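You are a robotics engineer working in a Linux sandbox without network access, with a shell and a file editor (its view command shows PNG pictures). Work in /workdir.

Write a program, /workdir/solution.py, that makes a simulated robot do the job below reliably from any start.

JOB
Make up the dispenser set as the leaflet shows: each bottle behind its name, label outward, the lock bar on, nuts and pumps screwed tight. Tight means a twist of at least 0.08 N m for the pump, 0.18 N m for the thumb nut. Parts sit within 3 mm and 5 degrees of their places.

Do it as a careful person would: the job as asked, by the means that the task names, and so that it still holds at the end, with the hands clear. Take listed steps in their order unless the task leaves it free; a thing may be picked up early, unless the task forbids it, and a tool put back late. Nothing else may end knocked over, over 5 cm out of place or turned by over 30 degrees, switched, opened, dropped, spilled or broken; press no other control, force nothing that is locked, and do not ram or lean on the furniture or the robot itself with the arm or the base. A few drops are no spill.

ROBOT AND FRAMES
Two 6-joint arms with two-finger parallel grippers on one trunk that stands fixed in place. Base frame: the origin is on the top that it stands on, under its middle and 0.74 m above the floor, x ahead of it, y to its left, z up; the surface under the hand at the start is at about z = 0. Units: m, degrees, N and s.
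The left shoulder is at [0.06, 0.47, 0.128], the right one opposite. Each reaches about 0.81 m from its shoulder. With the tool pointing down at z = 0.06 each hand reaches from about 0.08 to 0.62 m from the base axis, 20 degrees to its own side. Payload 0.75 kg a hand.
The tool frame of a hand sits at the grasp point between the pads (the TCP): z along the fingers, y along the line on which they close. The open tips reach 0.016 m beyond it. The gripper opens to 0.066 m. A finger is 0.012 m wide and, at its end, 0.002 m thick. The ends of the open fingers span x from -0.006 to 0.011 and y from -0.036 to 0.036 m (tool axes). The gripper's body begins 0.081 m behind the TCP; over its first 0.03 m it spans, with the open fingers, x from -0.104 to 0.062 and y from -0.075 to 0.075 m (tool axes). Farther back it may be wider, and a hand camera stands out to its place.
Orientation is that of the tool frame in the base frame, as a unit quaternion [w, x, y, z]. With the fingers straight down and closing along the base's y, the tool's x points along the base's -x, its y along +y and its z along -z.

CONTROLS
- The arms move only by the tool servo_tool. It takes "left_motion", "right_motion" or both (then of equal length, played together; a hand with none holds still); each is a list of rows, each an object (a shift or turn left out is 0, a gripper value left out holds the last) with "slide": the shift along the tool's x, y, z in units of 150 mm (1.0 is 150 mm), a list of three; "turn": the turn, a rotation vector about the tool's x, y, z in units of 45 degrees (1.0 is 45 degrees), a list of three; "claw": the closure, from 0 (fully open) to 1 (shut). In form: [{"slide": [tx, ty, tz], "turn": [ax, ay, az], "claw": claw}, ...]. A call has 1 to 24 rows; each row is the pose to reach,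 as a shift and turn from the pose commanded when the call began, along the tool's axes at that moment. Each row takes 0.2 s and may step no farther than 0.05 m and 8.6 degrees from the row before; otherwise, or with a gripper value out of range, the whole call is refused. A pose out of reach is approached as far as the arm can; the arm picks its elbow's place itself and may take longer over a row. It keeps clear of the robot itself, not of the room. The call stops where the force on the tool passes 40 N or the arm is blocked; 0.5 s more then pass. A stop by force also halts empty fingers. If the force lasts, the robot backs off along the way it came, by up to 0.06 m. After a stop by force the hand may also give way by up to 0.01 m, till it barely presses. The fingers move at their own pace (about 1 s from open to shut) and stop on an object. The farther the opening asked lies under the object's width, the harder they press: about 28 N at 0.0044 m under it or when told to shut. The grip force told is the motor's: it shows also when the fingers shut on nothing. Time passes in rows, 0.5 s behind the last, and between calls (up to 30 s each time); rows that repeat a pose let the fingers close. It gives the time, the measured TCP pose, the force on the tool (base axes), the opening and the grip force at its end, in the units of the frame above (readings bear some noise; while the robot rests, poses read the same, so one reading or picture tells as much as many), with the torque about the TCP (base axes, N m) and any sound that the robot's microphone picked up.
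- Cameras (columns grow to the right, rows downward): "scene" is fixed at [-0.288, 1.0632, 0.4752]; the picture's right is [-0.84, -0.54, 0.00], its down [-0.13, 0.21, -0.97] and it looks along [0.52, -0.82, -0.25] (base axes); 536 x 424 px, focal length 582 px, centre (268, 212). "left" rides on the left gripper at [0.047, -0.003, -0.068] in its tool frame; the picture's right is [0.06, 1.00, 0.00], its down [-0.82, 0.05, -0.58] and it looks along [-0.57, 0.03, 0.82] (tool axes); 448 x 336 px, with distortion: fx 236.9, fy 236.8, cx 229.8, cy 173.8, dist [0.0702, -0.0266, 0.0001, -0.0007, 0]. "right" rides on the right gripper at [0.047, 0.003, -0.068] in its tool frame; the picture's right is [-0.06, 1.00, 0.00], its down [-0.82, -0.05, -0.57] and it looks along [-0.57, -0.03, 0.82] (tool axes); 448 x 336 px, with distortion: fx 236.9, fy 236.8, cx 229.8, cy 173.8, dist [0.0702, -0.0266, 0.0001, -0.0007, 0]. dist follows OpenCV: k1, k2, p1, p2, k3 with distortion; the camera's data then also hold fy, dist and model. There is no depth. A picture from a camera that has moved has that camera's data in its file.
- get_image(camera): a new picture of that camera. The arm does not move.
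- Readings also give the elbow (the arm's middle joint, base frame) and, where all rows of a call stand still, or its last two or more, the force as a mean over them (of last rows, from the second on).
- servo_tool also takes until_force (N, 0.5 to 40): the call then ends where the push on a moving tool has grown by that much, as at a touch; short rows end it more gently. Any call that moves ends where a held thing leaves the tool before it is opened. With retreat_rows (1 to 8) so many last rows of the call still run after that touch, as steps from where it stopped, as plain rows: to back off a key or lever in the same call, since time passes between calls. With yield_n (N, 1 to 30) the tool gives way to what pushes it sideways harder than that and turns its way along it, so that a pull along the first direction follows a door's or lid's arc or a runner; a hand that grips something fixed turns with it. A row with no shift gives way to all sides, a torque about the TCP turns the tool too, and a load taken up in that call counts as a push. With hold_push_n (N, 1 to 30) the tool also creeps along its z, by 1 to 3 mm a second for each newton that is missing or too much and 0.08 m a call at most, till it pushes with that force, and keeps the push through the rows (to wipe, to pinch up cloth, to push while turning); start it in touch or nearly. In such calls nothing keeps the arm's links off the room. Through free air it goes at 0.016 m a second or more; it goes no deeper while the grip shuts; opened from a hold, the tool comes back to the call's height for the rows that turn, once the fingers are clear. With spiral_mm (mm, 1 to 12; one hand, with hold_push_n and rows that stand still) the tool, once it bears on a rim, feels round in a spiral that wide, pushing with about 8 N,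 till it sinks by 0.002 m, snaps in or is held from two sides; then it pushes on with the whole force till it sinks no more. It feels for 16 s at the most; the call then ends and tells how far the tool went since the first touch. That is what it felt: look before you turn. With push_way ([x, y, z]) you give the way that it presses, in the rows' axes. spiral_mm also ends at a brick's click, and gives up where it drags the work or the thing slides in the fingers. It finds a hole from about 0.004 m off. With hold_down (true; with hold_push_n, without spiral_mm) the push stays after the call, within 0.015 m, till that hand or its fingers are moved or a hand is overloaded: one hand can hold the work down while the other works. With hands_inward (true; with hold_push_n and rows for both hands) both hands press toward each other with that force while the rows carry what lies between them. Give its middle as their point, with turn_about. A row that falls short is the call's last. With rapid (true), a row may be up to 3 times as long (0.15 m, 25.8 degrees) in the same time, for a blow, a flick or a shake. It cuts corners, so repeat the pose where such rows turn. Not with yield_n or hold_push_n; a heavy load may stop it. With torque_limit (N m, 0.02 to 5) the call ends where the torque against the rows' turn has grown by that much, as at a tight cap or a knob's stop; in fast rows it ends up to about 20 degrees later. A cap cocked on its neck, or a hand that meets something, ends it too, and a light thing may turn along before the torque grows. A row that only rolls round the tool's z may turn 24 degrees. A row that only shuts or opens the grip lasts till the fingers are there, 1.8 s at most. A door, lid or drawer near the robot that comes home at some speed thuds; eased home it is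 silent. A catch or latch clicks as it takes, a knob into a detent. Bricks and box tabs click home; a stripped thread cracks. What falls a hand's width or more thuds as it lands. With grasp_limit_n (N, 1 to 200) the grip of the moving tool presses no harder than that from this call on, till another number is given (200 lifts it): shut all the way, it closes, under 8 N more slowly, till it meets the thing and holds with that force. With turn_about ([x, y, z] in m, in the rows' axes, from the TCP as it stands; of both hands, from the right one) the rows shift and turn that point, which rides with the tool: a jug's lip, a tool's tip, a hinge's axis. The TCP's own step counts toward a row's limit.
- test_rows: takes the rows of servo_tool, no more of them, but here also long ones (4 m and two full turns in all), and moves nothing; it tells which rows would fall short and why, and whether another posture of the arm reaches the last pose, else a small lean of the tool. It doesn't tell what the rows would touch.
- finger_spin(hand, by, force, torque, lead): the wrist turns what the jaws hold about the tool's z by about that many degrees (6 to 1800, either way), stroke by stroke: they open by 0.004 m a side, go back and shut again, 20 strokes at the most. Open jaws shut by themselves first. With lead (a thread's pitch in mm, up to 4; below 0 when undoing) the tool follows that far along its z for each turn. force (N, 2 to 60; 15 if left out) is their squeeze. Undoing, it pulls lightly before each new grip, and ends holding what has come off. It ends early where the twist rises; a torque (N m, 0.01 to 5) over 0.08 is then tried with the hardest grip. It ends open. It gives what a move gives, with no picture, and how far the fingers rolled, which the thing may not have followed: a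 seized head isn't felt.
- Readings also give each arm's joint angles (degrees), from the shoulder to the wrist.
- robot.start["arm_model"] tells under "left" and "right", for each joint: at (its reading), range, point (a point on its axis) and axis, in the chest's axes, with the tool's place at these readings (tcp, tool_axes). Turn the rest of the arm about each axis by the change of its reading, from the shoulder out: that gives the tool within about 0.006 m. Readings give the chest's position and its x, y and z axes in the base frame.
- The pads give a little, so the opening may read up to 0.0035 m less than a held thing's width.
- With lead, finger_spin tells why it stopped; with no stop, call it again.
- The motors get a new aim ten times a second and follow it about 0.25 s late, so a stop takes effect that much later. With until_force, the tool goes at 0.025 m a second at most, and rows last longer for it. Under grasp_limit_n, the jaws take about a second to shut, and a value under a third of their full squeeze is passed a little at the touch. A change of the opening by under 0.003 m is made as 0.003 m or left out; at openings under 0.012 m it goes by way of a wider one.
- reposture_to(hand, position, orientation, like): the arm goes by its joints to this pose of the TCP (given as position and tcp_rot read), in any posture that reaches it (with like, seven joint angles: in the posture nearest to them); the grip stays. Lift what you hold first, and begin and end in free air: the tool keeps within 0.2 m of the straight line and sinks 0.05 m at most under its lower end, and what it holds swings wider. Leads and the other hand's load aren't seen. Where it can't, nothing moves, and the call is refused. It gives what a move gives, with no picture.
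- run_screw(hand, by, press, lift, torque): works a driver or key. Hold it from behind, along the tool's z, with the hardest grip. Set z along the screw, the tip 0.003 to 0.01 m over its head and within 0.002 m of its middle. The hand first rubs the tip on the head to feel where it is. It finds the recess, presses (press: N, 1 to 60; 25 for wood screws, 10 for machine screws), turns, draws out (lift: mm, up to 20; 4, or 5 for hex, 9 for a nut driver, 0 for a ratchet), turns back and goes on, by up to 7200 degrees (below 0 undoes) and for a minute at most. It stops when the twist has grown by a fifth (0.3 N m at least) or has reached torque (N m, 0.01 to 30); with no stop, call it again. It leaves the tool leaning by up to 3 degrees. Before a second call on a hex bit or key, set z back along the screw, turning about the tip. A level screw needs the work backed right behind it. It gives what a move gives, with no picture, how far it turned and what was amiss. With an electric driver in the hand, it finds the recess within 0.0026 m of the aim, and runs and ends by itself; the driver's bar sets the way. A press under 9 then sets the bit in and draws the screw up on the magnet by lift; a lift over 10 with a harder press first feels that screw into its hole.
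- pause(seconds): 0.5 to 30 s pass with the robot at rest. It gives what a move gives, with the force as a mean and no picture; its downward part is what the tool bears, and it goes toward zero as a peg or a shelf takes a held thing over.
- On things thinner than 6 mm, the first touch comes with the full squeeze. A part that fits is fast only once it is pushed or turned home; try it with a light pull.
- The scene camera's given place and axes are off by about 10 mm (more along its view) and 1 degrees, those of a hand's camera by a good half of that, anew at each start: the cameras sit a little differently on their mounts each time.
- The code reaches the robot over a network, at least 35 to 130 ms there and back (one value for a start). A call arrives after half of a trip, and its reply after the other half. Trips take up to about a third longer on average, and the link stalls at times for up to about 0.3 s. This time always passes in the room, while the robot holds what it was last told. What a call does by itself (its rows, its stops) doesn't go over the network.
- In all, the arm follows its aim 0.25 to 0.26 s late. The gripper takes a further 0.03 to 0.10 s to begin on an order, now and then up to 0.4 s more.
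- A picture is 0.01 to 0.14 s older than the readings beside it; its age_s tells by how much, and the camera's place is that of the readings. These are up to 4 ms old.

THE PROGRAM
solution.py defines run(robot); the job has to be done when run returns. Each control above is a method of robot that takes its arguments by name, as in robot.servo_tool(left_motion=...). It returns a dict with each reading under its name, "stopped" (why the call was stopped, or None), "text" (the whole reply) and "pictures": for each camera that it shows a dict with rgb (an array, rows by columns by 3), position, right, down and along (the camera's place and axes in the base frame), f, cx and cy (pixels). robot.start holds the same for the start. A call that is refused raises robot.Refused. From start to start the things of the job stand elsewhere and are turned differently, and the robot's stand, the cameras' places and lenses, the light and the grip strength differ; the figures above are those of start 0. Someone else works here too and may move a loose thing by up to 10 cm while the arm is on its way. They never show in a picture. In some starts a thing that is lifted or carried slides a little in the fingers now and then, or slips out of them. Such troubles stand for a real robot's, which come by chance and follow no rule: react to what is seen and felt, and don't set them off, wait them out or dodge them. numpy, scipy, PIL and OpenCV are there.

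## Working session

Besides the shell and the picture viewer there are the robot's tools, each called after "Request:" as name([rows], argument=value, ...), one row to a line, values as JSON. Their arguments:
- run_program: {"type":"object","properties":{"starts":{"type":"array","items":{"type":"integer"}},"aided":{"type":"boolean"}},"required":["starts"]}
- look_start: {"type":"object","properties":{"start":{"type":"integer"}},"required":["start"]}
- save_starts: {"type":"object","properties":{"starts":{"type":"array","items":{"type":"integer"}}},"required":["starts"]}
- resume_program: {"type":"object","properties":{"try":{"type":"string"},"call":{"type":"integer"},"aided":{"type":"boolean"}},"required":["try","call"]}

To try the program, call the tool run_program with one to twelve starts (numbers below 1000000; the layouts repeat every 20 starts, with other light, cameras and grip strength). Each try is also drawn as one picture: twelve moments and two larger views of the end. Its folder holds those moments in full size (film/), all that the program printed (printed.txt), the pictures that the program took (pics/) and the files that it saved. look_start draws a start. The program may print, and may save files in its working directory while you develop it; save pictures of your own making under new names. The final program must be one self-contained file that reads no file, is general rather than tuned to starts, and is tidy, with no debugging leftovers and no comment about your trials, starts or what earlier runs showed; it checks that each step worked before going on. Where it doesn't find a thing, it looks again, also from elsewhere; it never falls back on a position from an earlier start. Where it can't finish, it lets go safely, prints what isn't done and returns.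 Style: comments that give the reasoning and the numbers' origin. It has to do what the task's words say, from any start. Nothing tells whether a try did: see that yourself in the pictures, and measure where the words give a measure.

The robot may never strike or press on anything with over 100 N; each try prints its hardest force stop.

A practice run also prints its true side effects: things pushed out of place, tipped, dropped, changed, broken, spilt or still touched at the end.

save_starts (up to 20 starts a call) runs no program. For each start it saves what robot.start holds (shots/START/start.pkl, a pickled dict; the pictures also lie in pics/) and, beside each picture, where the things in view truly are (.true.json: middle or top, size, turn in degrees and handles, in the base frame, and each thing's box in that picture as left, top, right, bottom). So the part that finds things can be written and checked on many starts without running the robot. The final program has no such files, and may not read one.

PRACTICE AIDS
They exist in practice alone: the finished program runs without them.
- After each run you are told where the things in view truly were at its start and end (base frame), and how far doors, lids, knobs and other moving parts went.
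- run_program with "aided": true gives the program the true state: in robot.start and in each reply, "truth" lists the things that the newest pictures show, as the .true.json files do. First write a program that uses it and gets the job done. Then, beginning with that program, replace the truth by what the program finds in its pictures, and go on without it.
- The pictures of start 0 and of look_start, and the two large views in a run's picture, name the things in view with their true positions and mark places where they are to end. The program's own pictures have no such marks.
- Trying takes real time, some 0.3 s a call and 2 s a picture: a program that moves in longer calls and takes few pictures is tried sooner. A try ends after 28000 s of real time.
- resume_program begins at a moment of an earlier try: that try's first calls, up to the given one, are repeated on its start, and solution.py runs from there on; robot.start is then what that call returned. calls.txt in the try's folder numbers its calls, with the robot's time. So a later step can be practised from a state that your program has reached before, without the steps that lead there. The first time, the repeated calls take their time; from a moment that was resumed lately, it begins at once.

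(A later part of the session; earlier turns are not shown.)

```bash
cd /workdir; for s in 100 247 102 255; do echo == $s; grep -n "TROUBLE\|INJECTED\|salvage\|caught\|standing on\|hunted\|screwed\|DONE\|REFUSED" runs/078_start$s/dev.txt | cut -c1-230 | tail -n +8; done
```

```text
== 100
300:191 INJECTED DROP lock bar [389.4 -233.9 154.8] yaw -1.2 tilt 0.4
303:193 TROUBLE {'text': 'the right arm was stopped: injected'}
316:207 hunted {'name': 'lock bar', 'at': '[389.2 -236.5 23.0] yaw -177.5 tilt 6.3'}
389:248 DONE {'step': 'the lock bar'}
405:262 INJECTED DROP thumb nut [318.2 298.5 34.0] yaw -0.7 tilt 3.4
408:264 TROUBLE {'text': 'the left arm was stopped: injected'}
419:275 hunted {'name': 'thumb nut', 'at': '[318.2 297.7 3.1] yaw 1.2 tilt 3.5'}
536:380 screwed {'total': 2215.4201}
538:381 DONE {'step': 'the first thumb nut'}
554:396 INJECTED DROP thumb nut [348.5 18.2 151.3] yaw -55.6 tilt 0.9
557:398 TROUBLE {'text': 'the left arm was stopped: injected'}
568:409 hunted {'name': 'thumb nut', 'at': '[448.9 80.0 5.3] yaw 94.1 tilt 53.5'}
570:409 salvage {'side': 'left', 'lean': -45.0, 'hand': '[458.6 80.6 25.3] yaw 4.2 tilt 8.5', 'to': '[419.9 306.3 6.4] yaw -30.0 tilt 10.0', 'then': '[423.2 312.1 27.6] yaw -120.0 tilt 35.0', 'room': 0.0118, 'ways': 32}
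593:431 TROUBLE {'text': 'the thumb nut had to be moved first'}
602:439 hunted {'name': 'thumb nut', 'at': '[419.7 305.5 3.9] yaw 0.9 tilt 2.3'}
725:549 screwed {'total': 2187.0598}
727:550 DONE {'step': 'the second thumb nut'}
752:569 INJECTED DROP pump [474.3 -326.3 185.0] yaw -90.4 tilt 0.7
755:571 TROUBLE {'text': 'the right arm was stopped: injected'}
779:596 REFUSED servo_tool row 21 steps farther than a row can; nothing moved
780:596 TROUBLE {'text': 'the robot refused a move: row 21 steps farther than a row can; nothing moved'}
804:621 REFUSED servo_tool row 16 steps farther than a row can; nothing moved
805:621 TROUBLE {'text': 'the robot refused a move: row 16 steps farther than a row can; nothing moved'}
828:645 REFUSED servo_tool row 16 steps farther than a row can; nothing moved
829:645 TROUBLE {'text': 'the robot refused a move: row 16 steps farther than a row can; nothing moved'}
842:657 TROUBLE {'text': 'the left arm was stopped: left hand out of reach, approached as far as the arm can'}
849:663 TROUBLE {'text': 'the left arm was stopped: left hand out of reach, approached as far as the arm can'}
860:673 TROUBLE {'text': 'the left arm was stopped: left hand out of reach, approached as far as the arm can'}
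861:674 REFUSED reposture_to it found no way there; nothing moved
874:687 TROUBLE {'text': 'the left arm was stopped: left hand out of reach, approached as far as the arm can'}
882:694 TROUBLE {'text': 'the right arm was stopped: right hand out of reach, approached as far as the arm can'}
896:707 TROUBLE {'text': 'the left arm was stopped: left hand out of reach, approached as far as the arm can'}
== 247
315:207 INJECTED DROP lock bar [359.3 -216.5 158.3] yaw 176.1 tilt 1.2
318:209 TROUBLE {'text': 'the right arm was stopped: injected'}
331:223 hunted {'name': 'lock bar', 'at': '[379.7 -246.1 20.7] yaw 174.3 tilt 7.5'}
394:258 DONE {'step': 'the lock bar'}
412:273 INJECTED DROP thumb nut [335.1 80.3 151.8] yaw -31.7 tilt 0.6
415:275 TROUBLE {'text': 'the left arm was stopped: injected'}
426:286 hunted {'name': 'thumb nut', 'at': '[374.9 201.4 13.4] yaw 47.5 tilt 89.3'}
428:286 salvage {'side': 'left', 'lean': 75.0, 'hand': '[388.6 189.1 24.5] yaw 137.2 tilt 14.3', 'to': '[310.5 257.6 9.2] yaw 90.0 tilt 20.0', 'then': '[306.6 257.6 30.3] yaw -180.0 tilt 55.0', 'room': 0.0118, 'ways': 37}
447:304 TROUBLE {'text': 'the thumb nut does not come up'}
470:325 hunted {'name': 'thumb nut', 'at': '[309.7 255.9 4.7] yaw -0.4 tilt 3.3'}
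583:423 screwed {'total': 2190.1397}
585:424 DONE {'step': 'the first thumb nut'}
602:440 INJECTED DROP thumb nut [103.4 -22.0 150.2] yaw -49.9 tilt 1.0
605:442 TROUBLE {'text': 'the left arm was stopped: injected'}
626:463 hunted {'name': 'thumb nut', 'at': '[68.9 5.2 12.0] yaw -111.1 tilt 86.2'}
628:463 TROUBLE {'text': 'there is no way to take the thumb nut'}
637:471 hunted {'name': 'thumb nut', 'at': '[68.6 4.9 9.0] yaw -110.1 tilt 87.9'}
639:471 TROUBLE {'text': 'there is no way to take the thumb nut'}
658:489 hunted {'name': 'thumb nut', 'at': '[69.4 5.8 12.0] yaw -110.0 tilt 83.9'}
660:489 TROUBLE {'text': 'there is no way to take the thumb nut'}
669:497 hunted {'name': 'thumb nut', 'at': '[68.8 4.8 8.7] yaw -110.3 tilt 87.4'}
671:497 TROUBLE {'text': 'there is no way to take the thumb nut'}
692:517 hunted {'name': 'thumb nut', 'at': '[69.4 5.8 11.5] yaw -110.7 tilt 84.7'}
694:517 TROUBLE {'text': 'there is no way to take the thumb nut'}
703:525 hunted {'name': 'thumb nut', 'at': '[68.8 4.9 8.5] yaw -109.1 tilt 87.4'}
705:525 TROUBLE {'text': 'there is no way to take the thumb nut'}
714:533 hunted {'name': 'thumb nut', 'at': '[69.1 4.9 8.6] yaw -109.6 tilt 87.6'}
716:533 TROUBLE {'text': 'there is no way to take the thumb nut'}
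725:541 hunted {'name': 'thumb nut', 'at': '[68.9 5.0 9.7] yaw -110.3 tilt 87.2'}
727:541 TROUBLE {'text': 'there is no way to take the thumb nut'}
746:559 hunted {'name': 'thumb nut', 'at': '[69.5 5.7 10.9] yaw -110.3 tilt 85.4'}
748:559 TROUBLE {'text': 'there is no way to take the thumb nut'}
== 102
261:167 INJECTED DROP lock bar [370.5 -178.3 52.4] yaw -7.1 tilt 0.9
264:169 TROUBLE {'text': 'the right arm was stopped: injected'}
277:182 hunted {'name': 'lock bar', 'at': '[369.5 -180.1 22.0] yaw 173.2 tilt 7.9'}
341:218 DONE {'step': 'the lock bar'}
359:233 INJECTED DROP thumb nut [235.8 165.8 154.3] yaw -16.1 tilt 2.1
362:235 TROUBLE {'text': 'the left arm was stopped: injected'}
373:246 hunted {'name': 'thumb nut', 'at': '[254.1 267.6 24.1] yaw 0.4 tilt 1.4'}
375:246 salvage {'side': 'left', 'lean': -135.0, 'hand': '[250.7 273.5 21.5] yaw 120.4 tilt 43.6', 'to': '[322.7 265.6 21.5] yaw 114.3 tilt 80.0', 'then': '[319.3 263.6 27.6] yaw -150.0 tilt 35.0', 'room': 0.0039, 'ways': 180}
398:268 TROUBLE {'text': 'the thumb nut had to be moved first'}
407:276 hunted {'name': 'thumb nut', 'at': '[324.4 264.7 16.4] yaw -61.2 tilt 88.2'}
409:276 salvage {'side': 'left', 'lean': -45.0, 'hand': '[307.5 255.3 27.3] yaw -151.6 tilt 43.2', 'to': '[314.7 260.6 6.7] yaw -60.0 tilt 10.0', 'then': '[320.5 264.0 27.9] yaw -150.0 tilt 35.0', 'room': 0.0108, 'ways': 60}
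432:299 TROUBLE {'text': 'the thumb nut had to be moved first'}
441:307 hunted {'name': 'thumb nut', 'at': '[319.8 263.1 2.8] yaw 2.2 tilt 2.9'}
603:456 screwed {'total': 2315.0676}
605:457 DONE {'step': 'the first thumb nut'}
620:470 INJECTED DROP thumb nut [372.5 158.9 153.2] yaw -26.4 tilt 1.5
623:472 TROUBLE {'text': 'the left arm was stopped: injected'}
639:488 hunted {'name': 'thumb nut', 'at': '[399.0 -24.1 19.6] yaw -0.5 tilt 0.6'}
641:488 salvage {'side': 'left', 'lean': -135.0, 'hand': '[400.8 -17.6 16.8] yaw 74.4 tilt 45.5', 'to': '[418.4 286.4 20.0] yaw 152.7 tilt 80.0', 'then': '[416.4 283.0 26.2] yaw -120.0 tilt 35.0', 'room': 0.0037, 'ways': 90}
661:507 TROUBLE {'text': 'the thumb nut does not come up'}
666:509 TROUBLE {'text': 'the left arm was stopped: stopped in row 9 (left hand): the arm was blocked (hand on something outside); t'}
689:530 hunted {'name': 'thumb nut', 'at': '[419.5 288.0 17.0] yaw 150.3 tilt 89.4'}
691:530 salvage {'side': 'left', 'lean': -55.0, 'hand': '[410.7 272.6 28.5] yaw -119.5 tilt 34.4', 'to': '[413.7 280.6 6.5] yaw 135.9 tilt 20.0', 'then': '[416.0 284.5 27.2] yaw -120.0 tilt 35.0', 'room': 0.011, 'ways': 57}
715:553 TROUBLE {'text': 'the thumb nut had to be moved first'}
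724:561 hunted {'name': 'thumb nut', 'at': '[414.4 279.3 3.4] yaw 3.9 tilt 2.6'}
889:709 screwed {'total': 2266.7882}
891:710 DONE {'step': 'the second thumb nut'}
917:729 INJECTED DROP pump [422.7 -243.4 225.8] yaw -86.2 tilt 3.2
920:731 TROUBLE {'text': 'the right arm was stopped: injected'}
935:746 hunted {'name': 'pump', 'at': '[446.5 -276.7 95.3] yaw -95.6 tilt 1.8'}
1055:841 screwed {'total': 730.7563}
1057:842 DONE {'step': 'the pump of the shampoo bottle'}
1082:859 INJECTED DROP pump [247.0 -115.3 256.2] yaw -37.5 tilt 2.1
1085:861 TROUBLE {'text': 'the right arm was stopped: injected'}
1098:874 hunted {'name': 'pump', 'at': '[177.2 -173.7 17.5] yaw -107.8 tilt 89.8'}
1101:874 salvage {'side': 'right', 'lean': -55.0, 'hand': '[163.2 -171.7 28.5] yaw 154.4 tilt 36.8', 'to': '[218.3 16.4 134.8] yaw -109.4 tilt 0.2', 'then': '[217.4 5.2 148.7] yaw 85.7 tilt 54.8', 'room': 0.0094, 'ways': 36}
1139:899 TROUBLE {'text': 'the right hand cannot reach [0.216 0.005 0.149]'}
1161:920 hunted {'name': 'pump', 'at': '[176.9 -170.0 17.0] yaw -108.1 tilt 89.5'}
1164:920 salvage {'side': 'right', 'lean': -45.0, 'hand': '[161.2 -167.2 26.9] yaw 151.9 tilt 46.5', 'to': '[217.8 16.7 134.7] yaw -109.2 tilt 0.2', 'then': '[217.0 6.6 150.4] yaw 85.8 tilt 44.8', 'room': 0.0093, 'ways': 38}
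1210:951 TROUBLE {'text': 'the pump had to be moved first'}
1220:960 hunted {'name': 'pump', 'at': '[216.6 16.4 124.4] yaw -106.8 tilt 1.2'}
1222:960 standing on thread {'name': 'pump'}
1288:1023 screwed {'total': 735.7272}
1290:1024 DONE {'step': 'the pump of the conditioner bottle'}
1314:1043 INJECTED DROP pump [277.3 22.6 255.7] yaw 14.9 tilt 12.7
1317:1045 TROUBLE {'text': 'the right arm was stopped: injected'}
1336:1064 hunted {'name': 'pump', 'at': '[218.8 -44.9 14.5] yaw -85.9 tilt 86.3'}
1339:1064 salvage {'side': 'right', 'lean': 65.0, 'hand': '[207.3 -56.3 24.6] yaw 21.2 tilt 30.6', 'to': '[281.3 35.7 134.7] yaw 115.9 tilt 0.2', 'then': '[280.6 25.9 151.1] yaw -94.0 tilt 64.9', 'room': -0.0018, 'ways': 2}
1355:1079 TROUBLE {'text': 'something is in the way of the right hand'}
1367:1091 hunted {'name': 'pump', 'at': '[218.9 -45.2 15.3] yaw -79.6 tilt 86.6'}
1370:1091 salvage {'side': 'right', 'lean': -65.0, 'hand': '[211.6 -54.6 27.1] yaw -158.3 tilt 29.6', 'to': '[281.4 35.7 134.7] yaw 115.9 tilt 0.2', 'then': '[280.6 23.8 146.5] yaw 86.0 tilt 64.8', 'room': -0.002, 'ways': 2}
1384:1104 TROUBLE {'text': 'the pump does not come up'}
1438:1137 hunted {'name': 'pump', 'at': '[280.7 34.9 124.6] yaw 114.2 tilt 0.7'}
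1440:1137 standing on thread {'name': 'pump'}
1511:1205 screwed {'total': 734.5314}
1513:1206 DONE {'step': 'the pump of the body wash bottle'}
== 255
226:150 DONE {'step': 'the conditioner bottle'}
294:191 DONE {'step': 'the body wash bottle'}
332:214 INJECTED DROP lock bar [217.7 -9.1 132.7] yaw -173.8 tilt 0.5
335:216 TROUBLE {'text': 'the right arm was stopped: injected'}
358:239 hunted {'name': 'lock bar', 'at': '[219.2 -7.7 108.9] yaw -173.4 tilt 1.2'}
360:239 DONE {'step': 'the lock bar'}
378:254 INJECTED DROP thumb nut [338.1 5.7 148.9] yaw -46.8 tilt 0.2
381:256 TROUBLE {'text': 'the left arm was stopped: injected'}
392:267 hunted {'name': 'thumb nut', 'at': '[448.0 126.3 12.8] yaw 102.1 tilt 89.4'}
394:267 salvage {'side': 'left', 'lean': 65.0, 'hand': '[467.7 130.6 22.8] yaw -168.0 tilt 24.4', 'to': '[318.1 270.3 7.1] yaw 90.0 tilt 10.0', 'then': '[311.9 270.3 28.8] yaw 180.0 tilt 55.0', 'room': 0.0114, 'ways': 45}
420:292 TROUBLE {'text': 'the thumb nut had to be moved first'}
433:304 hunted {'name': 'thumb nut', 'at': '[320.3 268.8 3.5] yaw -0.1 tilt 2.7'}
550:407 screwed {'total': 2216.9222}
552:408 DONE {'step': 'the first thumb nut'}
567:421 INJECTED DROP thumb nut [237.9 106.5 152.8] yaw -28.5 tilt 1.7
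570:423 TROUBLE {'text': 'the left arm was stopped: injected'}
581:434 hunted {'name': 'thumb nut', 'at': '[291.7 146.4 11.4] yaw 119.2 tilt 89.2'}
583:434 salvage {'side': 'left', 'lean': -55.0, 'hand': '[307.2 155.0 22.9] yaw 29.4 tilt 34.2', 'to': '[421.1 260.3 7.4] yaw -30.0 tilt 20.0', 'then': '[423.3 264.2 28.0] yaw -120.0 tilt 35.0', 'room': 0.011, 'ways': 52}
607:457 TROUBLE {'text': 'the thumb nut had to be moved first'}
616:465 hunted {'name': 'thumb nut', 'at': '[421.7 259.2 3.6] yaw 4.8 tilt 2.0'}
729:566 screwed {'total': 2189.3627}
731:567 DONE {'step': 'the second thumb nut'}
775:599 INJECTED DROP pump [280.6 9.8 195.6] yaw -170.4 tilt 2.2
778:601 TROUBLE {'text': 'the right arm was stopped: injected'}
814:638 REFUSED servo_tool row 15 steps farther than a row can; nothing moved
815:638 TROUBLE {'text': 'the robot refused a move: row 15 steps farther than a row can; nothing moved'}
849:672 REFUSED servo_tool row 14 steps farther than a row can; nothing moved
850:672 TROUBLE {'text': 'the robot refused a move: row 14 steps farther than a row can; nothing moved'}
859:680 hunted {'name': 'pump', 'at': '[277.6 6.8 133.4] yaw -172.5 tilt 9.2'}
974:778 screwed {'total': 738.1547}
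976:779 DONE {'step': 'the pump of the shampoo bottle'}
1018:806 INJECTED DROP pump [217.0 0.3 223.6] yaw -170.4 tilt 0.3
1021:808 TROUBLE {'text': 'the right arm was stopped: injected'}
1034:821 hunted {'name': 'pump', 'at': '[218.0 0.9 126.2] yaw -169.3 tilt 0.8'}
1036:821 standing on thread {'name': 'pump'}
1120:903 screwed {'total': 727.35}
1122:904 DONE {'step': 'the pump of the conditioner bottle'}
1152:926 INJECTED DROP pump [153.8 -10.8 224.4] yaw -170.5 tilt 0.6
1155:928 TROUBLE {'text': 'the right arm was stopped: injected'}
1168:941 hunted {'name': 'pump', 'at': '[154.1 -12.5 128.0] yaw -168.7 tilt 1.8'}
1170:941 standing on thread {'name': 'pump'}
1246:1015 screwed {'total': 726.6101}
1248:1016 DONE {'step': 'the pump of the body wash bottle'}
```

```bash
cd /workdir && tail -75 runs/078_start100/dev.txt | cut -c1-330
```

```text
648 l go [330.0 320.0 240.0] hd -0 lean 0 off [-4.6 -0.4 -6.3] [0.6 1.2 -0.1] F [-4.3 2.4 -3.0] lag [-0.5 -0.5 -0.7 0.0 -0.0 0.1] mv [-41.1 -3.6 11.1 0.3 7.6 28.8] 
649 CALL reposture_to {'hand': 'right', 'position': [0.2584996246971066, -0.3536003721632666, 0.22080035144073706], 'orientation': [-0.02501162987519961, -0.34517361617342773, 0.9364707450915782, 0.05702750789197938], 'like': [24.47303037947624, -23.03460525327884, 0.0, 114.5949973691106, 6.722344767131499, 90.86765383888574, -1
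650 r go [147.6 -89.3 205.6] hd 77 lean 12 off [1.6 -3.0 -5.0] [-1.0 0.4 -0.6] F [0.2 -0.3 2.7] lag [0.4 0.1 -0.1 -0.1 -0.4 -0.1] mv [53.2 21.6 -16.8 -11.1 -15.7 16.1] 
651    examine pump [241.0 -20.9 19.0] yaw -92.9 tilt 90.0 r0.00/v0.0/t0.0,0
652 r go [82.1 -16.5 212.1] hd 7 lean 12 off [0.8 -0.7 -9.7] [-1.5 0.2 -0.0] F [1.5 -7.5 -2.0] lag [0.3 -0.5 -0.9 -0.3 0.0 0.5] mv [15.6 20.2 -27.3 -11.9 18.5 84.6] 
653    examine pump [241.0 -20.9 19.0] yaw -92.9 tilt 90.0 r0.00/v0.0/t0.0,0
654 r go [185.8 -182.0 205.6] hd 122 lean 12 off [-2.3 0.3 -7.7] [-1.3 0.5 0.4] F [0.4 2.7 1.9] lag [-0.6 -0.5 -0.1 0.3 -0.1 -0.6] mv [-32.0 -30.0 38.7 22.2 -13.1 -149.1] 
655    examine pump [10.4 54.3 30.7] yaw 53.0 tilt 69.9 r0.51/v0.6/t0.7,3
656 r go [330.0 -320.0 240.0] hd -0 lean 0 off [-0.7 -1.7 -6.9] [-0.7 1.1 0.1] F [-4.3 -2.5 -3.0] lag [0.0 -0.2 -1.1 0.0 0.1 0.6] mv [-31.5 2.4 -9.8 -10.6 12.9 92.7] 
657 l go [-31.6 64.5 172.2] hd -32 lean 12 off [34.5 26.4 -4.2] [2.5 0.2 3.2] F [2.3 5.0 -1.9] lag [0.0 -0.0 0.0 0.0 -0.0 0.0] mv [74.6 14.1 -3.1 -10.8 -12.9 47.8] left hand out of reach, approached as far as the arm can
657 TROUBLE {'text': 'the left arm was stopped: left hand out of reach, approached as far as the arm can'}
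658 CALL reposture_to {'hand': 'left', 'position': [-0.0042004390812826475, 0.08810034297724094, 0.16950099295272492], 'orientation': [0.10096113618725241, 0.25090390458621187, 0.962630858339973, -0.01399679301908886], 'like': [105.45189533683336, 5.056545107517399, 0.0, 95.74822672854984, -11.829983078503963, 77.9964742069544, 
659 l go [185.3 118.3 286.8] hd -70 lean 15 off [-1.3 -0.1 -7.4] [1.4 0.5 -0.2] F [-1.7 1.3 -3.2] lag [-0.3 -1.1 -0.8 0.1 -0.3 -0.3] mv [-33.4 -10.8 -8.4 10.6 6.1 -77.2] 
660    l OK  stand r0.74 m0.75 n556 c0.00 s1 [228.1 -1.7 0.4] yaw 10.2 tilt 0.1
661 l go [92.1 125.1 212.3] hd -85 lean 12 off [-0.8 0.1 -7.5] [1.3 -0.1 0.0] F [0.2 -5.0 1.6] lag [-0.2 -1.3 0.0 0.2 -0.1 -0.4] mv [14.4 -3.7 17.9 -0.4 -11.4 0.3] 
662    examine pump [-29.3 3.2 32.6] yaw -160.1 tilt 62.3 r0.51/v0.8/t0.7,9
663 l go [-55.0 35.2 174.5] hd -34 lean 12 off [59.2 37.7 5.2] [3.3 1.7 -19.5] F [2.2 6.5 -2.6] lag [0.0 -0.0 0.0 0.0 -0.0 0.0] mv [16.5 14.3 -12.0 -6.9 3.6 48.2] left hand out of reach, approached as far as the arm can
663 TROUBLE {'text': 'the left arm was stopped: left hand out of reach, approached as far as the arm can'}
664 CALL reposture_to {'hand': 'left', 'position': [-0.0031000190225674573, 0.07020035623755552, 0.1809005888042085], 'orientation': [0.07995871335871288, 0.454765033270203, 0.8865411412499509, -0.02898574725628109], 'like': [102.89778629532056, 5.521164977343188, 0.0, 92.69637376140852, -8.259168056910935, 76.42433573047826, 50
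665 l go [185.3 118.4 286.8] hd -70 lean 15 off [0.7 2.0 -11.8] [1.4 0.7 -0.1] F [-0.6 -0.5 -3.3] lag [0.3 -0.8 -2.0 -0.2 0.6 0.0] mv [-31.4 -11.8 -4.1 7.3 6.5 -49.1] 
666    l OK  stand r0.74 m0.74 n546 c0.00 s0 [228.5 -1.2 1.0] yaw 10.2 tilt 0.1
667 l go [92.6 94.1 212.3] hd -85 lean 12 off [0.2 2.6 -6.4] [1.3 0.1 0.3] F [0.2 -0.1 2.0] lag [0.1 -0.1 -0.2 -0.0 -0.4 0.1] mv [15.1 2.0 10.6 -0.6 -9.9 0.8] 
668    examine pump [-53.4 -35.5 20.2] yaw 83.0 tilt 88.3 r0.50/v0.7/t1.0,9
669 l go [330.0 320.0 240.0] hd -0 lean 0 off [-2.4 3.0 -2.4] [0.2 0.5 -0.1] F [-4.4 2.0 -4.0] lag [0.2 -0.1 -1.2 0.0 0.0 0.8] mv [-56.3 -6.0 -0.2 0.2 17.4 28.3] 
670 r go [-74.5 -63.1 172.2] hd 38 lean 12 off [1.9 -4.3 -4.6] [-1.3 -0.5 -0.2] F [2.6 -5.6 -1.4] lag [0.1 0.2 -1.0 -0.2 -0.8 0.3] mv [84.8 20.8 -12.2 -11.7 -11.3 49.3] 
671    examine pump [165.5 -12.2 119.4] yaw 7.9 tilt 7.8 r0.00/v0.0 r0.37/v0.6
672 r go [330.0 -320.0 240.0] hd -0 lean 0 off [-7.5 -2.5 -7.7] [-0.6 1.1 0.1] F [-5.2 -2.5 -3.3] lag [-0.4 0.3 -1.8 0.1 0.4 -0.5] mv [-84.3 -22.2 13.7 11.7 11.0 -48.8] 
673 l go [17.6 31.2 211.0] hd -15 lean 12 off [7.6 7.5 -8.8] [1.8 0.3 0.6] F [1.7 6.9 -3.7] lag [0.0 -0.0 0.0 0.0 -0.0 0.0] mv [71.0 24.5 -22.8 -11.2 -1.6 56.6] left hand out of reach, approached as far as the arm can
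673 TROUBLE {'text': 'the left arm was stopped: left hand out of reach, approached as far as the arm can'}
674 REFUSED reposture_to it found no way there; nothing moved
676 l go [185.3 118.4 286.8] hd -70 lean 15 off [-2.6 -1.1 -1.1] [-0.1 0.4 -0.2] F [1.4 -5.1 2.7] lag [-0.3 -0.4 0.2 -0.3 0.0 -0.5] mv [-29.2 -21.2 11.5 11.6 -5.9 -85.2] 
677    l OK  stand r0.74 m0.74 n601 c0.00 s0 [228.4 -1.4 0.5] yaw 10.2 tilt 0.1
678 CALL reposture_to {'hand': 'left', 'position': [0.17840581481490367, 0.11220654935782326, 0.2874710621253085], 'orientation': [0.11296036044733132, 0.5707265705028151, 0.8098288178536069, -0.07542164452949611], 'like': [72.14491469446817, -6.093717488715337, 0.0, 86.9873975253061, -0.8763389885662072, 83.55678560427084, 1.72
679 l go [330.0 320.0 240.0] hd -0 lean 0 off [-5.4 0.6 -7.1] [0.7 1.1 -0.1] F [-4.4 1.7 -2.5] lag [-0.6 -0.3 -1.1 -0.0 0.2 -0.0] mv [-41.1 -3.3 12.1 -0.2 7.2 29.2] 
680 r go [144.6 -96.1 205.6] hd 77 lean 12 off [-0.7 -1.5 -7.6] [-1.4 0.3 -0.3] F [-0.3 -1.2 1.1] lag [-0.1 -0.4 -0.0 0.1 -0.4 -0.4] mv [48.0 7.8 -1.3 -0.1 -18.3 -28.7] 
681    examine pump [8.3 -41.6 40.3] yaw 122.7 tilt 61.9 r0.43/v1.0/t0.8,9
682 r go [78.9 -23.6 212.1] hd 7 lean 12 off [0.9 0.2 -9.1] [-1.4 0.1 -0.3] F [1.1 -8.5 -3.7] lag [0.3 -0.7 -0.5 -0.2 -0.1 0.3] mv [15.4 19.7 -26.9 -11.7 18.2 85.0] 
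683    examine pump [8.3 -41.6 40.3] yaw 122.7 tilt 61.9 r0.00/v0.0/t0.0,0
684 r go [185.8 -182.0 205.6] hd 122 lean 12 off [-1.7 0.2 -6.8] [-1.3 0.3 0.4] F [1.7 2.0 2.3] lag [-0.5 -0.5 0.1 0.4 -0.1 -0.6] mv [-32.5 -28.7 36.6 22.2 -12.5 -149.8] 
685    examine pump [9.3 51.5 32.9] yaw -55.2 tilt 73.2 r0.48/v0.7/t0.8,9
686 r go [330.0 -320.0 240.0] hd -0 lean 0 off [-2.1 0.4 -6.9] [-0.9 1.2 0.2] F [-3.9 -1.6 -2.5] lag [-0.5 -0.2 -1.1 0.1 -0.1 0.1] mv [-30.9 2.3 -9.6 -10.7 12.8 93.4] 
687 l go [-28.3 61.0 172.2] hd -31 lean 12 off [34.9 27.6 -0.8] [2.5 0.4 3.6] F [1.7 6.2 -2.2] lag [0.0 -0.0 0.0 0.0 -0.0 0.0] mv [73.8 14.6 -4.6 -10.4 -12.0 47.8] left hand out of reach, approached as far as the arm can
687 TROUBLE {'text': 'the left arm was stopped: left hand out of reach, approached as far as the arm can'}
688 CALL reposture_to {'hand': 'left', 'position': [-0.000699914429645454, 0.08550015595861558, 0.17290064571722388], 'orientation': [0.09997884166009506, 0.24294615625874524, 0.9647862275660459, -0.012997364282228632], 'like': [104.78980044348869, 5.366920454665476, 0.0, 94.66923171346669, -11.67314219472579, 78.81913914875751,
689 l go [185.2 118.4 286.8] hd -70 lean 15 off [-0.4 -0.2 -6.0] [1.4 0.4 -0.2] F [-2.0 1.4 -4.2] lag [-0.2 -1.2 -0.4 0.1 -0.5 -0.2] mv [-32.8 -11.1 -7.7 10.4 5.4 -77.3] 
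690    l OK  stand r0.74 m0.74 n560 c0.00 s0 [228.1 -1.9 0.5] yaw 10.2 tilt 0.1
691 l go [92.1 121.9 212.3] hd -85 lean 12 off [0.7 3.2 -5.9] [1.5 0.0 0.3] F [1.0 -5.8 0.5] lag [0.2 -0.9 -0.1 0.1 -0.7 0.1] mv [14.2 -3.5 17.6 -0.2 -11.0 0.3] 
692    examine pump [-46.4 -13.5 21.4] yaw 93.9 tilt 89.4 r0.49/v0.6/t1.0,9
693 l go [330.0 320.0 240.0] hd -0 lean 0 off [-2.2 -0.7 -2.4] [0.4 0.4 0.1] F [-4.6 2.1 -3.1] lag [-0.5 -0.4 -0.8 0.2 0.0 -0.1] mv [-55.2 -0.5 -6.0 0.0 17.5 29.3] 
694 r go [-68.2 -40.3 172.2] hd 36 lean 12 off [59.6 -47.8 2.4] [-4.2 0.8 -6.6] F [2.4 -6.4 -2.1] lag [0.0 -0.0 -0.0 0.0 0.0 -0.0] mv [75.7 15.3 -6.3 -9.5 -9.7 47.3] right hand out of reach, approached as far as the arm can
694 TROUBLE {'text': 'the right arm was stopped: right hand out of reach, approached as far as the arm can'}
695 CALL reposture_to {'hand': 'right', 'position': [0.0022003501631188693, -0.0932012124448015, 0.17530004188137543], 'orientation': [0.12302870351095595, -0.2710630815233316, 0.9542260521752428, -0.029006642300338375], 'like': [106.04011362860616, 6.616658549717871, 0.0, 93.02765319306458, -14.153912337971397, 84.0018735691114
696 r go [330.0 -320.0 240.0] hd -0 lean 0 off [-5.5 -4.3 -7.0] [-0.6 1.4 0.1] F [-5.1 -2.0 -3.1] lag [0.2 -0.0 -1.3 -0.0 -0.0 0.1] mv [-76.4 -16.6 7.3 9.7 9.6 -47.9] 
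697 l go [185.3 118.5 286.8] hd -70 lean 15 off [0.8 1.2 -9.5] [1.4 0.6 0.0] F [-2.0 4.4 -2.9] lag [0.3 -0.2 -1.4 -0.1 -0.0 -0.2] mv [40.7 3.5 -10.3 0.0 -7.3 -29.7] 
698    l OK  stand r0.73 m0.73 n558 c0.00 s0 [228.3 -1.4 0.9] yaw 10.2 tilt 0.1
699 l go [330.0 320.0 240.0] hd -0 lean 0 off [-6.0 0.6 -3.0] [0.3 0.5 -0.1] F [-1.5 0.9 -0.6] lag [-0.5 0.3 -0.9 0.0 0.1 0.0] mv [-40.8 -4.4 11.4 0.1 7.1 29.3] 
700 r go [92.5 -98.1 211.1] hd 85 lean 12 off [-1.1 -0.8 -6.7] [-1.3 -0.1 0.0] F [-1.1 -6.0 -1.5] lag [-0.2 -0.4 -0.6 0.1 -0.4 -0.6] mv [56.5 5.6 0.1 -0.3 -17.9 -28.3] 
701    examine pump [-38.7 4.7 19.3] yaw -157.0 tilt 83.3 r0.42/v1.0/t0.9,9
702 r go [17.6 -35.1 212.1] hd 15 lean 12 off [1.5 -1.2 -9.5] [-1.3 -0.0 -0.2] F [2.4 -7.0 -2.5] lag [0.4 -0.3 -1.2 -0.3 0.3 0.4] mv [15.5 19.2 -24.2 -11.5 16.2 85.8] 
703    examine pump [-38.7 4.7 19.3] yaw -157.0 tilt 83.3 r0.00/v0.0/t0.0,0
704 r go [185.8 -182.0 205.6] hd 122 lean 12 off [-0.0 -2.0 -8.1] [-1.1 0.5 0.3] F [0.7 2.2 2.4] lag [0.1 -0.3 -0.4 0.2 0.1 0.1] mv [-41.2 -26.5 33.6 22.3 -11.5 -150.9] 
705    examine pump [9.0 54.5 31.0] yaw 66.9 tilt 68.7 r0.50/v0.7/t0.6,5
706 r go [330.0 -320.0 240.0] hd -0 lean 0 off [-1.8 1.1 -7.9] [-0.7 1.2 0.2] F [-5.0 -2.4 -3.4] lag [-0.5 -0.3 -1.2 -0.0 0.2 0.2] mv [-30.3 2.7 -10.0 -10.8 12.8 94.0] 
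707 l go [-31.9 64.8 172.2] hd -32 lean 12 off [32.9 27.4 -2.1] [2.6 0.3 3.5] F [0.9 4.8 -1.4] lag [0.0 -0.0 0.0 0.0 -0.0 0.0] mv [74.8 14.8 -3.6 -10.6 -12.3 48.2] left hand out of reach, approached as far as the arm can
707 TROUBLE {'text': 'the left arm was stopped: left hand out of reach, approached as far as the arm can'}
708 CALL reposture_to {'hand': 'left', 'position': [-0.006200039702943416, 0.08940064645379339, 0.17160016730553504], 'orientation': [0.10002192661272583, 0.2490573583040852, 0.9632221819787307, -0.013002869506464475], 'like': [105.7393453485742, 4.934456538035157, 0.0, 95.48110208441585, -11.70249380853513, 78.56438309088726, 7
709 l go [330.0 320.0 240.0] hd -0 lean 0 off [-4.0 0.8 -6.4] [0.9 1.0 -0.2] F [-4.6 1.8 -4.0] lag [-0.5 -0.5 -0.7 0.4 0.0 -0.6] mv [-74.8 -14.3 3.2 10.4 12.4 -48.4] 
709 left zeros [-1.4 -0.2 0.2 1.1 0.8 -1.4] mount [-4.3 -3.6 4.1] sag [0.0 -0.0 0.0 0.0 -0.0 0.0]
709 right zeros [-1.0 -0.2 -0.3 4.5 -2.3 0.3] mount [0.4 -3.7 -4.5] sag [0.0 -0.0 -0.0 0.0 0.0 -0.0]
709 stand [228.3 -1.9 0.5] yaw 10.2 tilt 0.1
709 pump [9.0 54.5 31.0] yaw 66.9 tilt 68.7
709 pump [303.3 -325.1 96.7] yaw -90.1 tilt 0.1
709 pump [390.1 -326.4 96.5] yaw -90.4 tilt 0.2
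709 pump rack [392.5 -328.7 -3.2] yaw 179.0 tilt 0.3
709 real 1126 cpu 302
```

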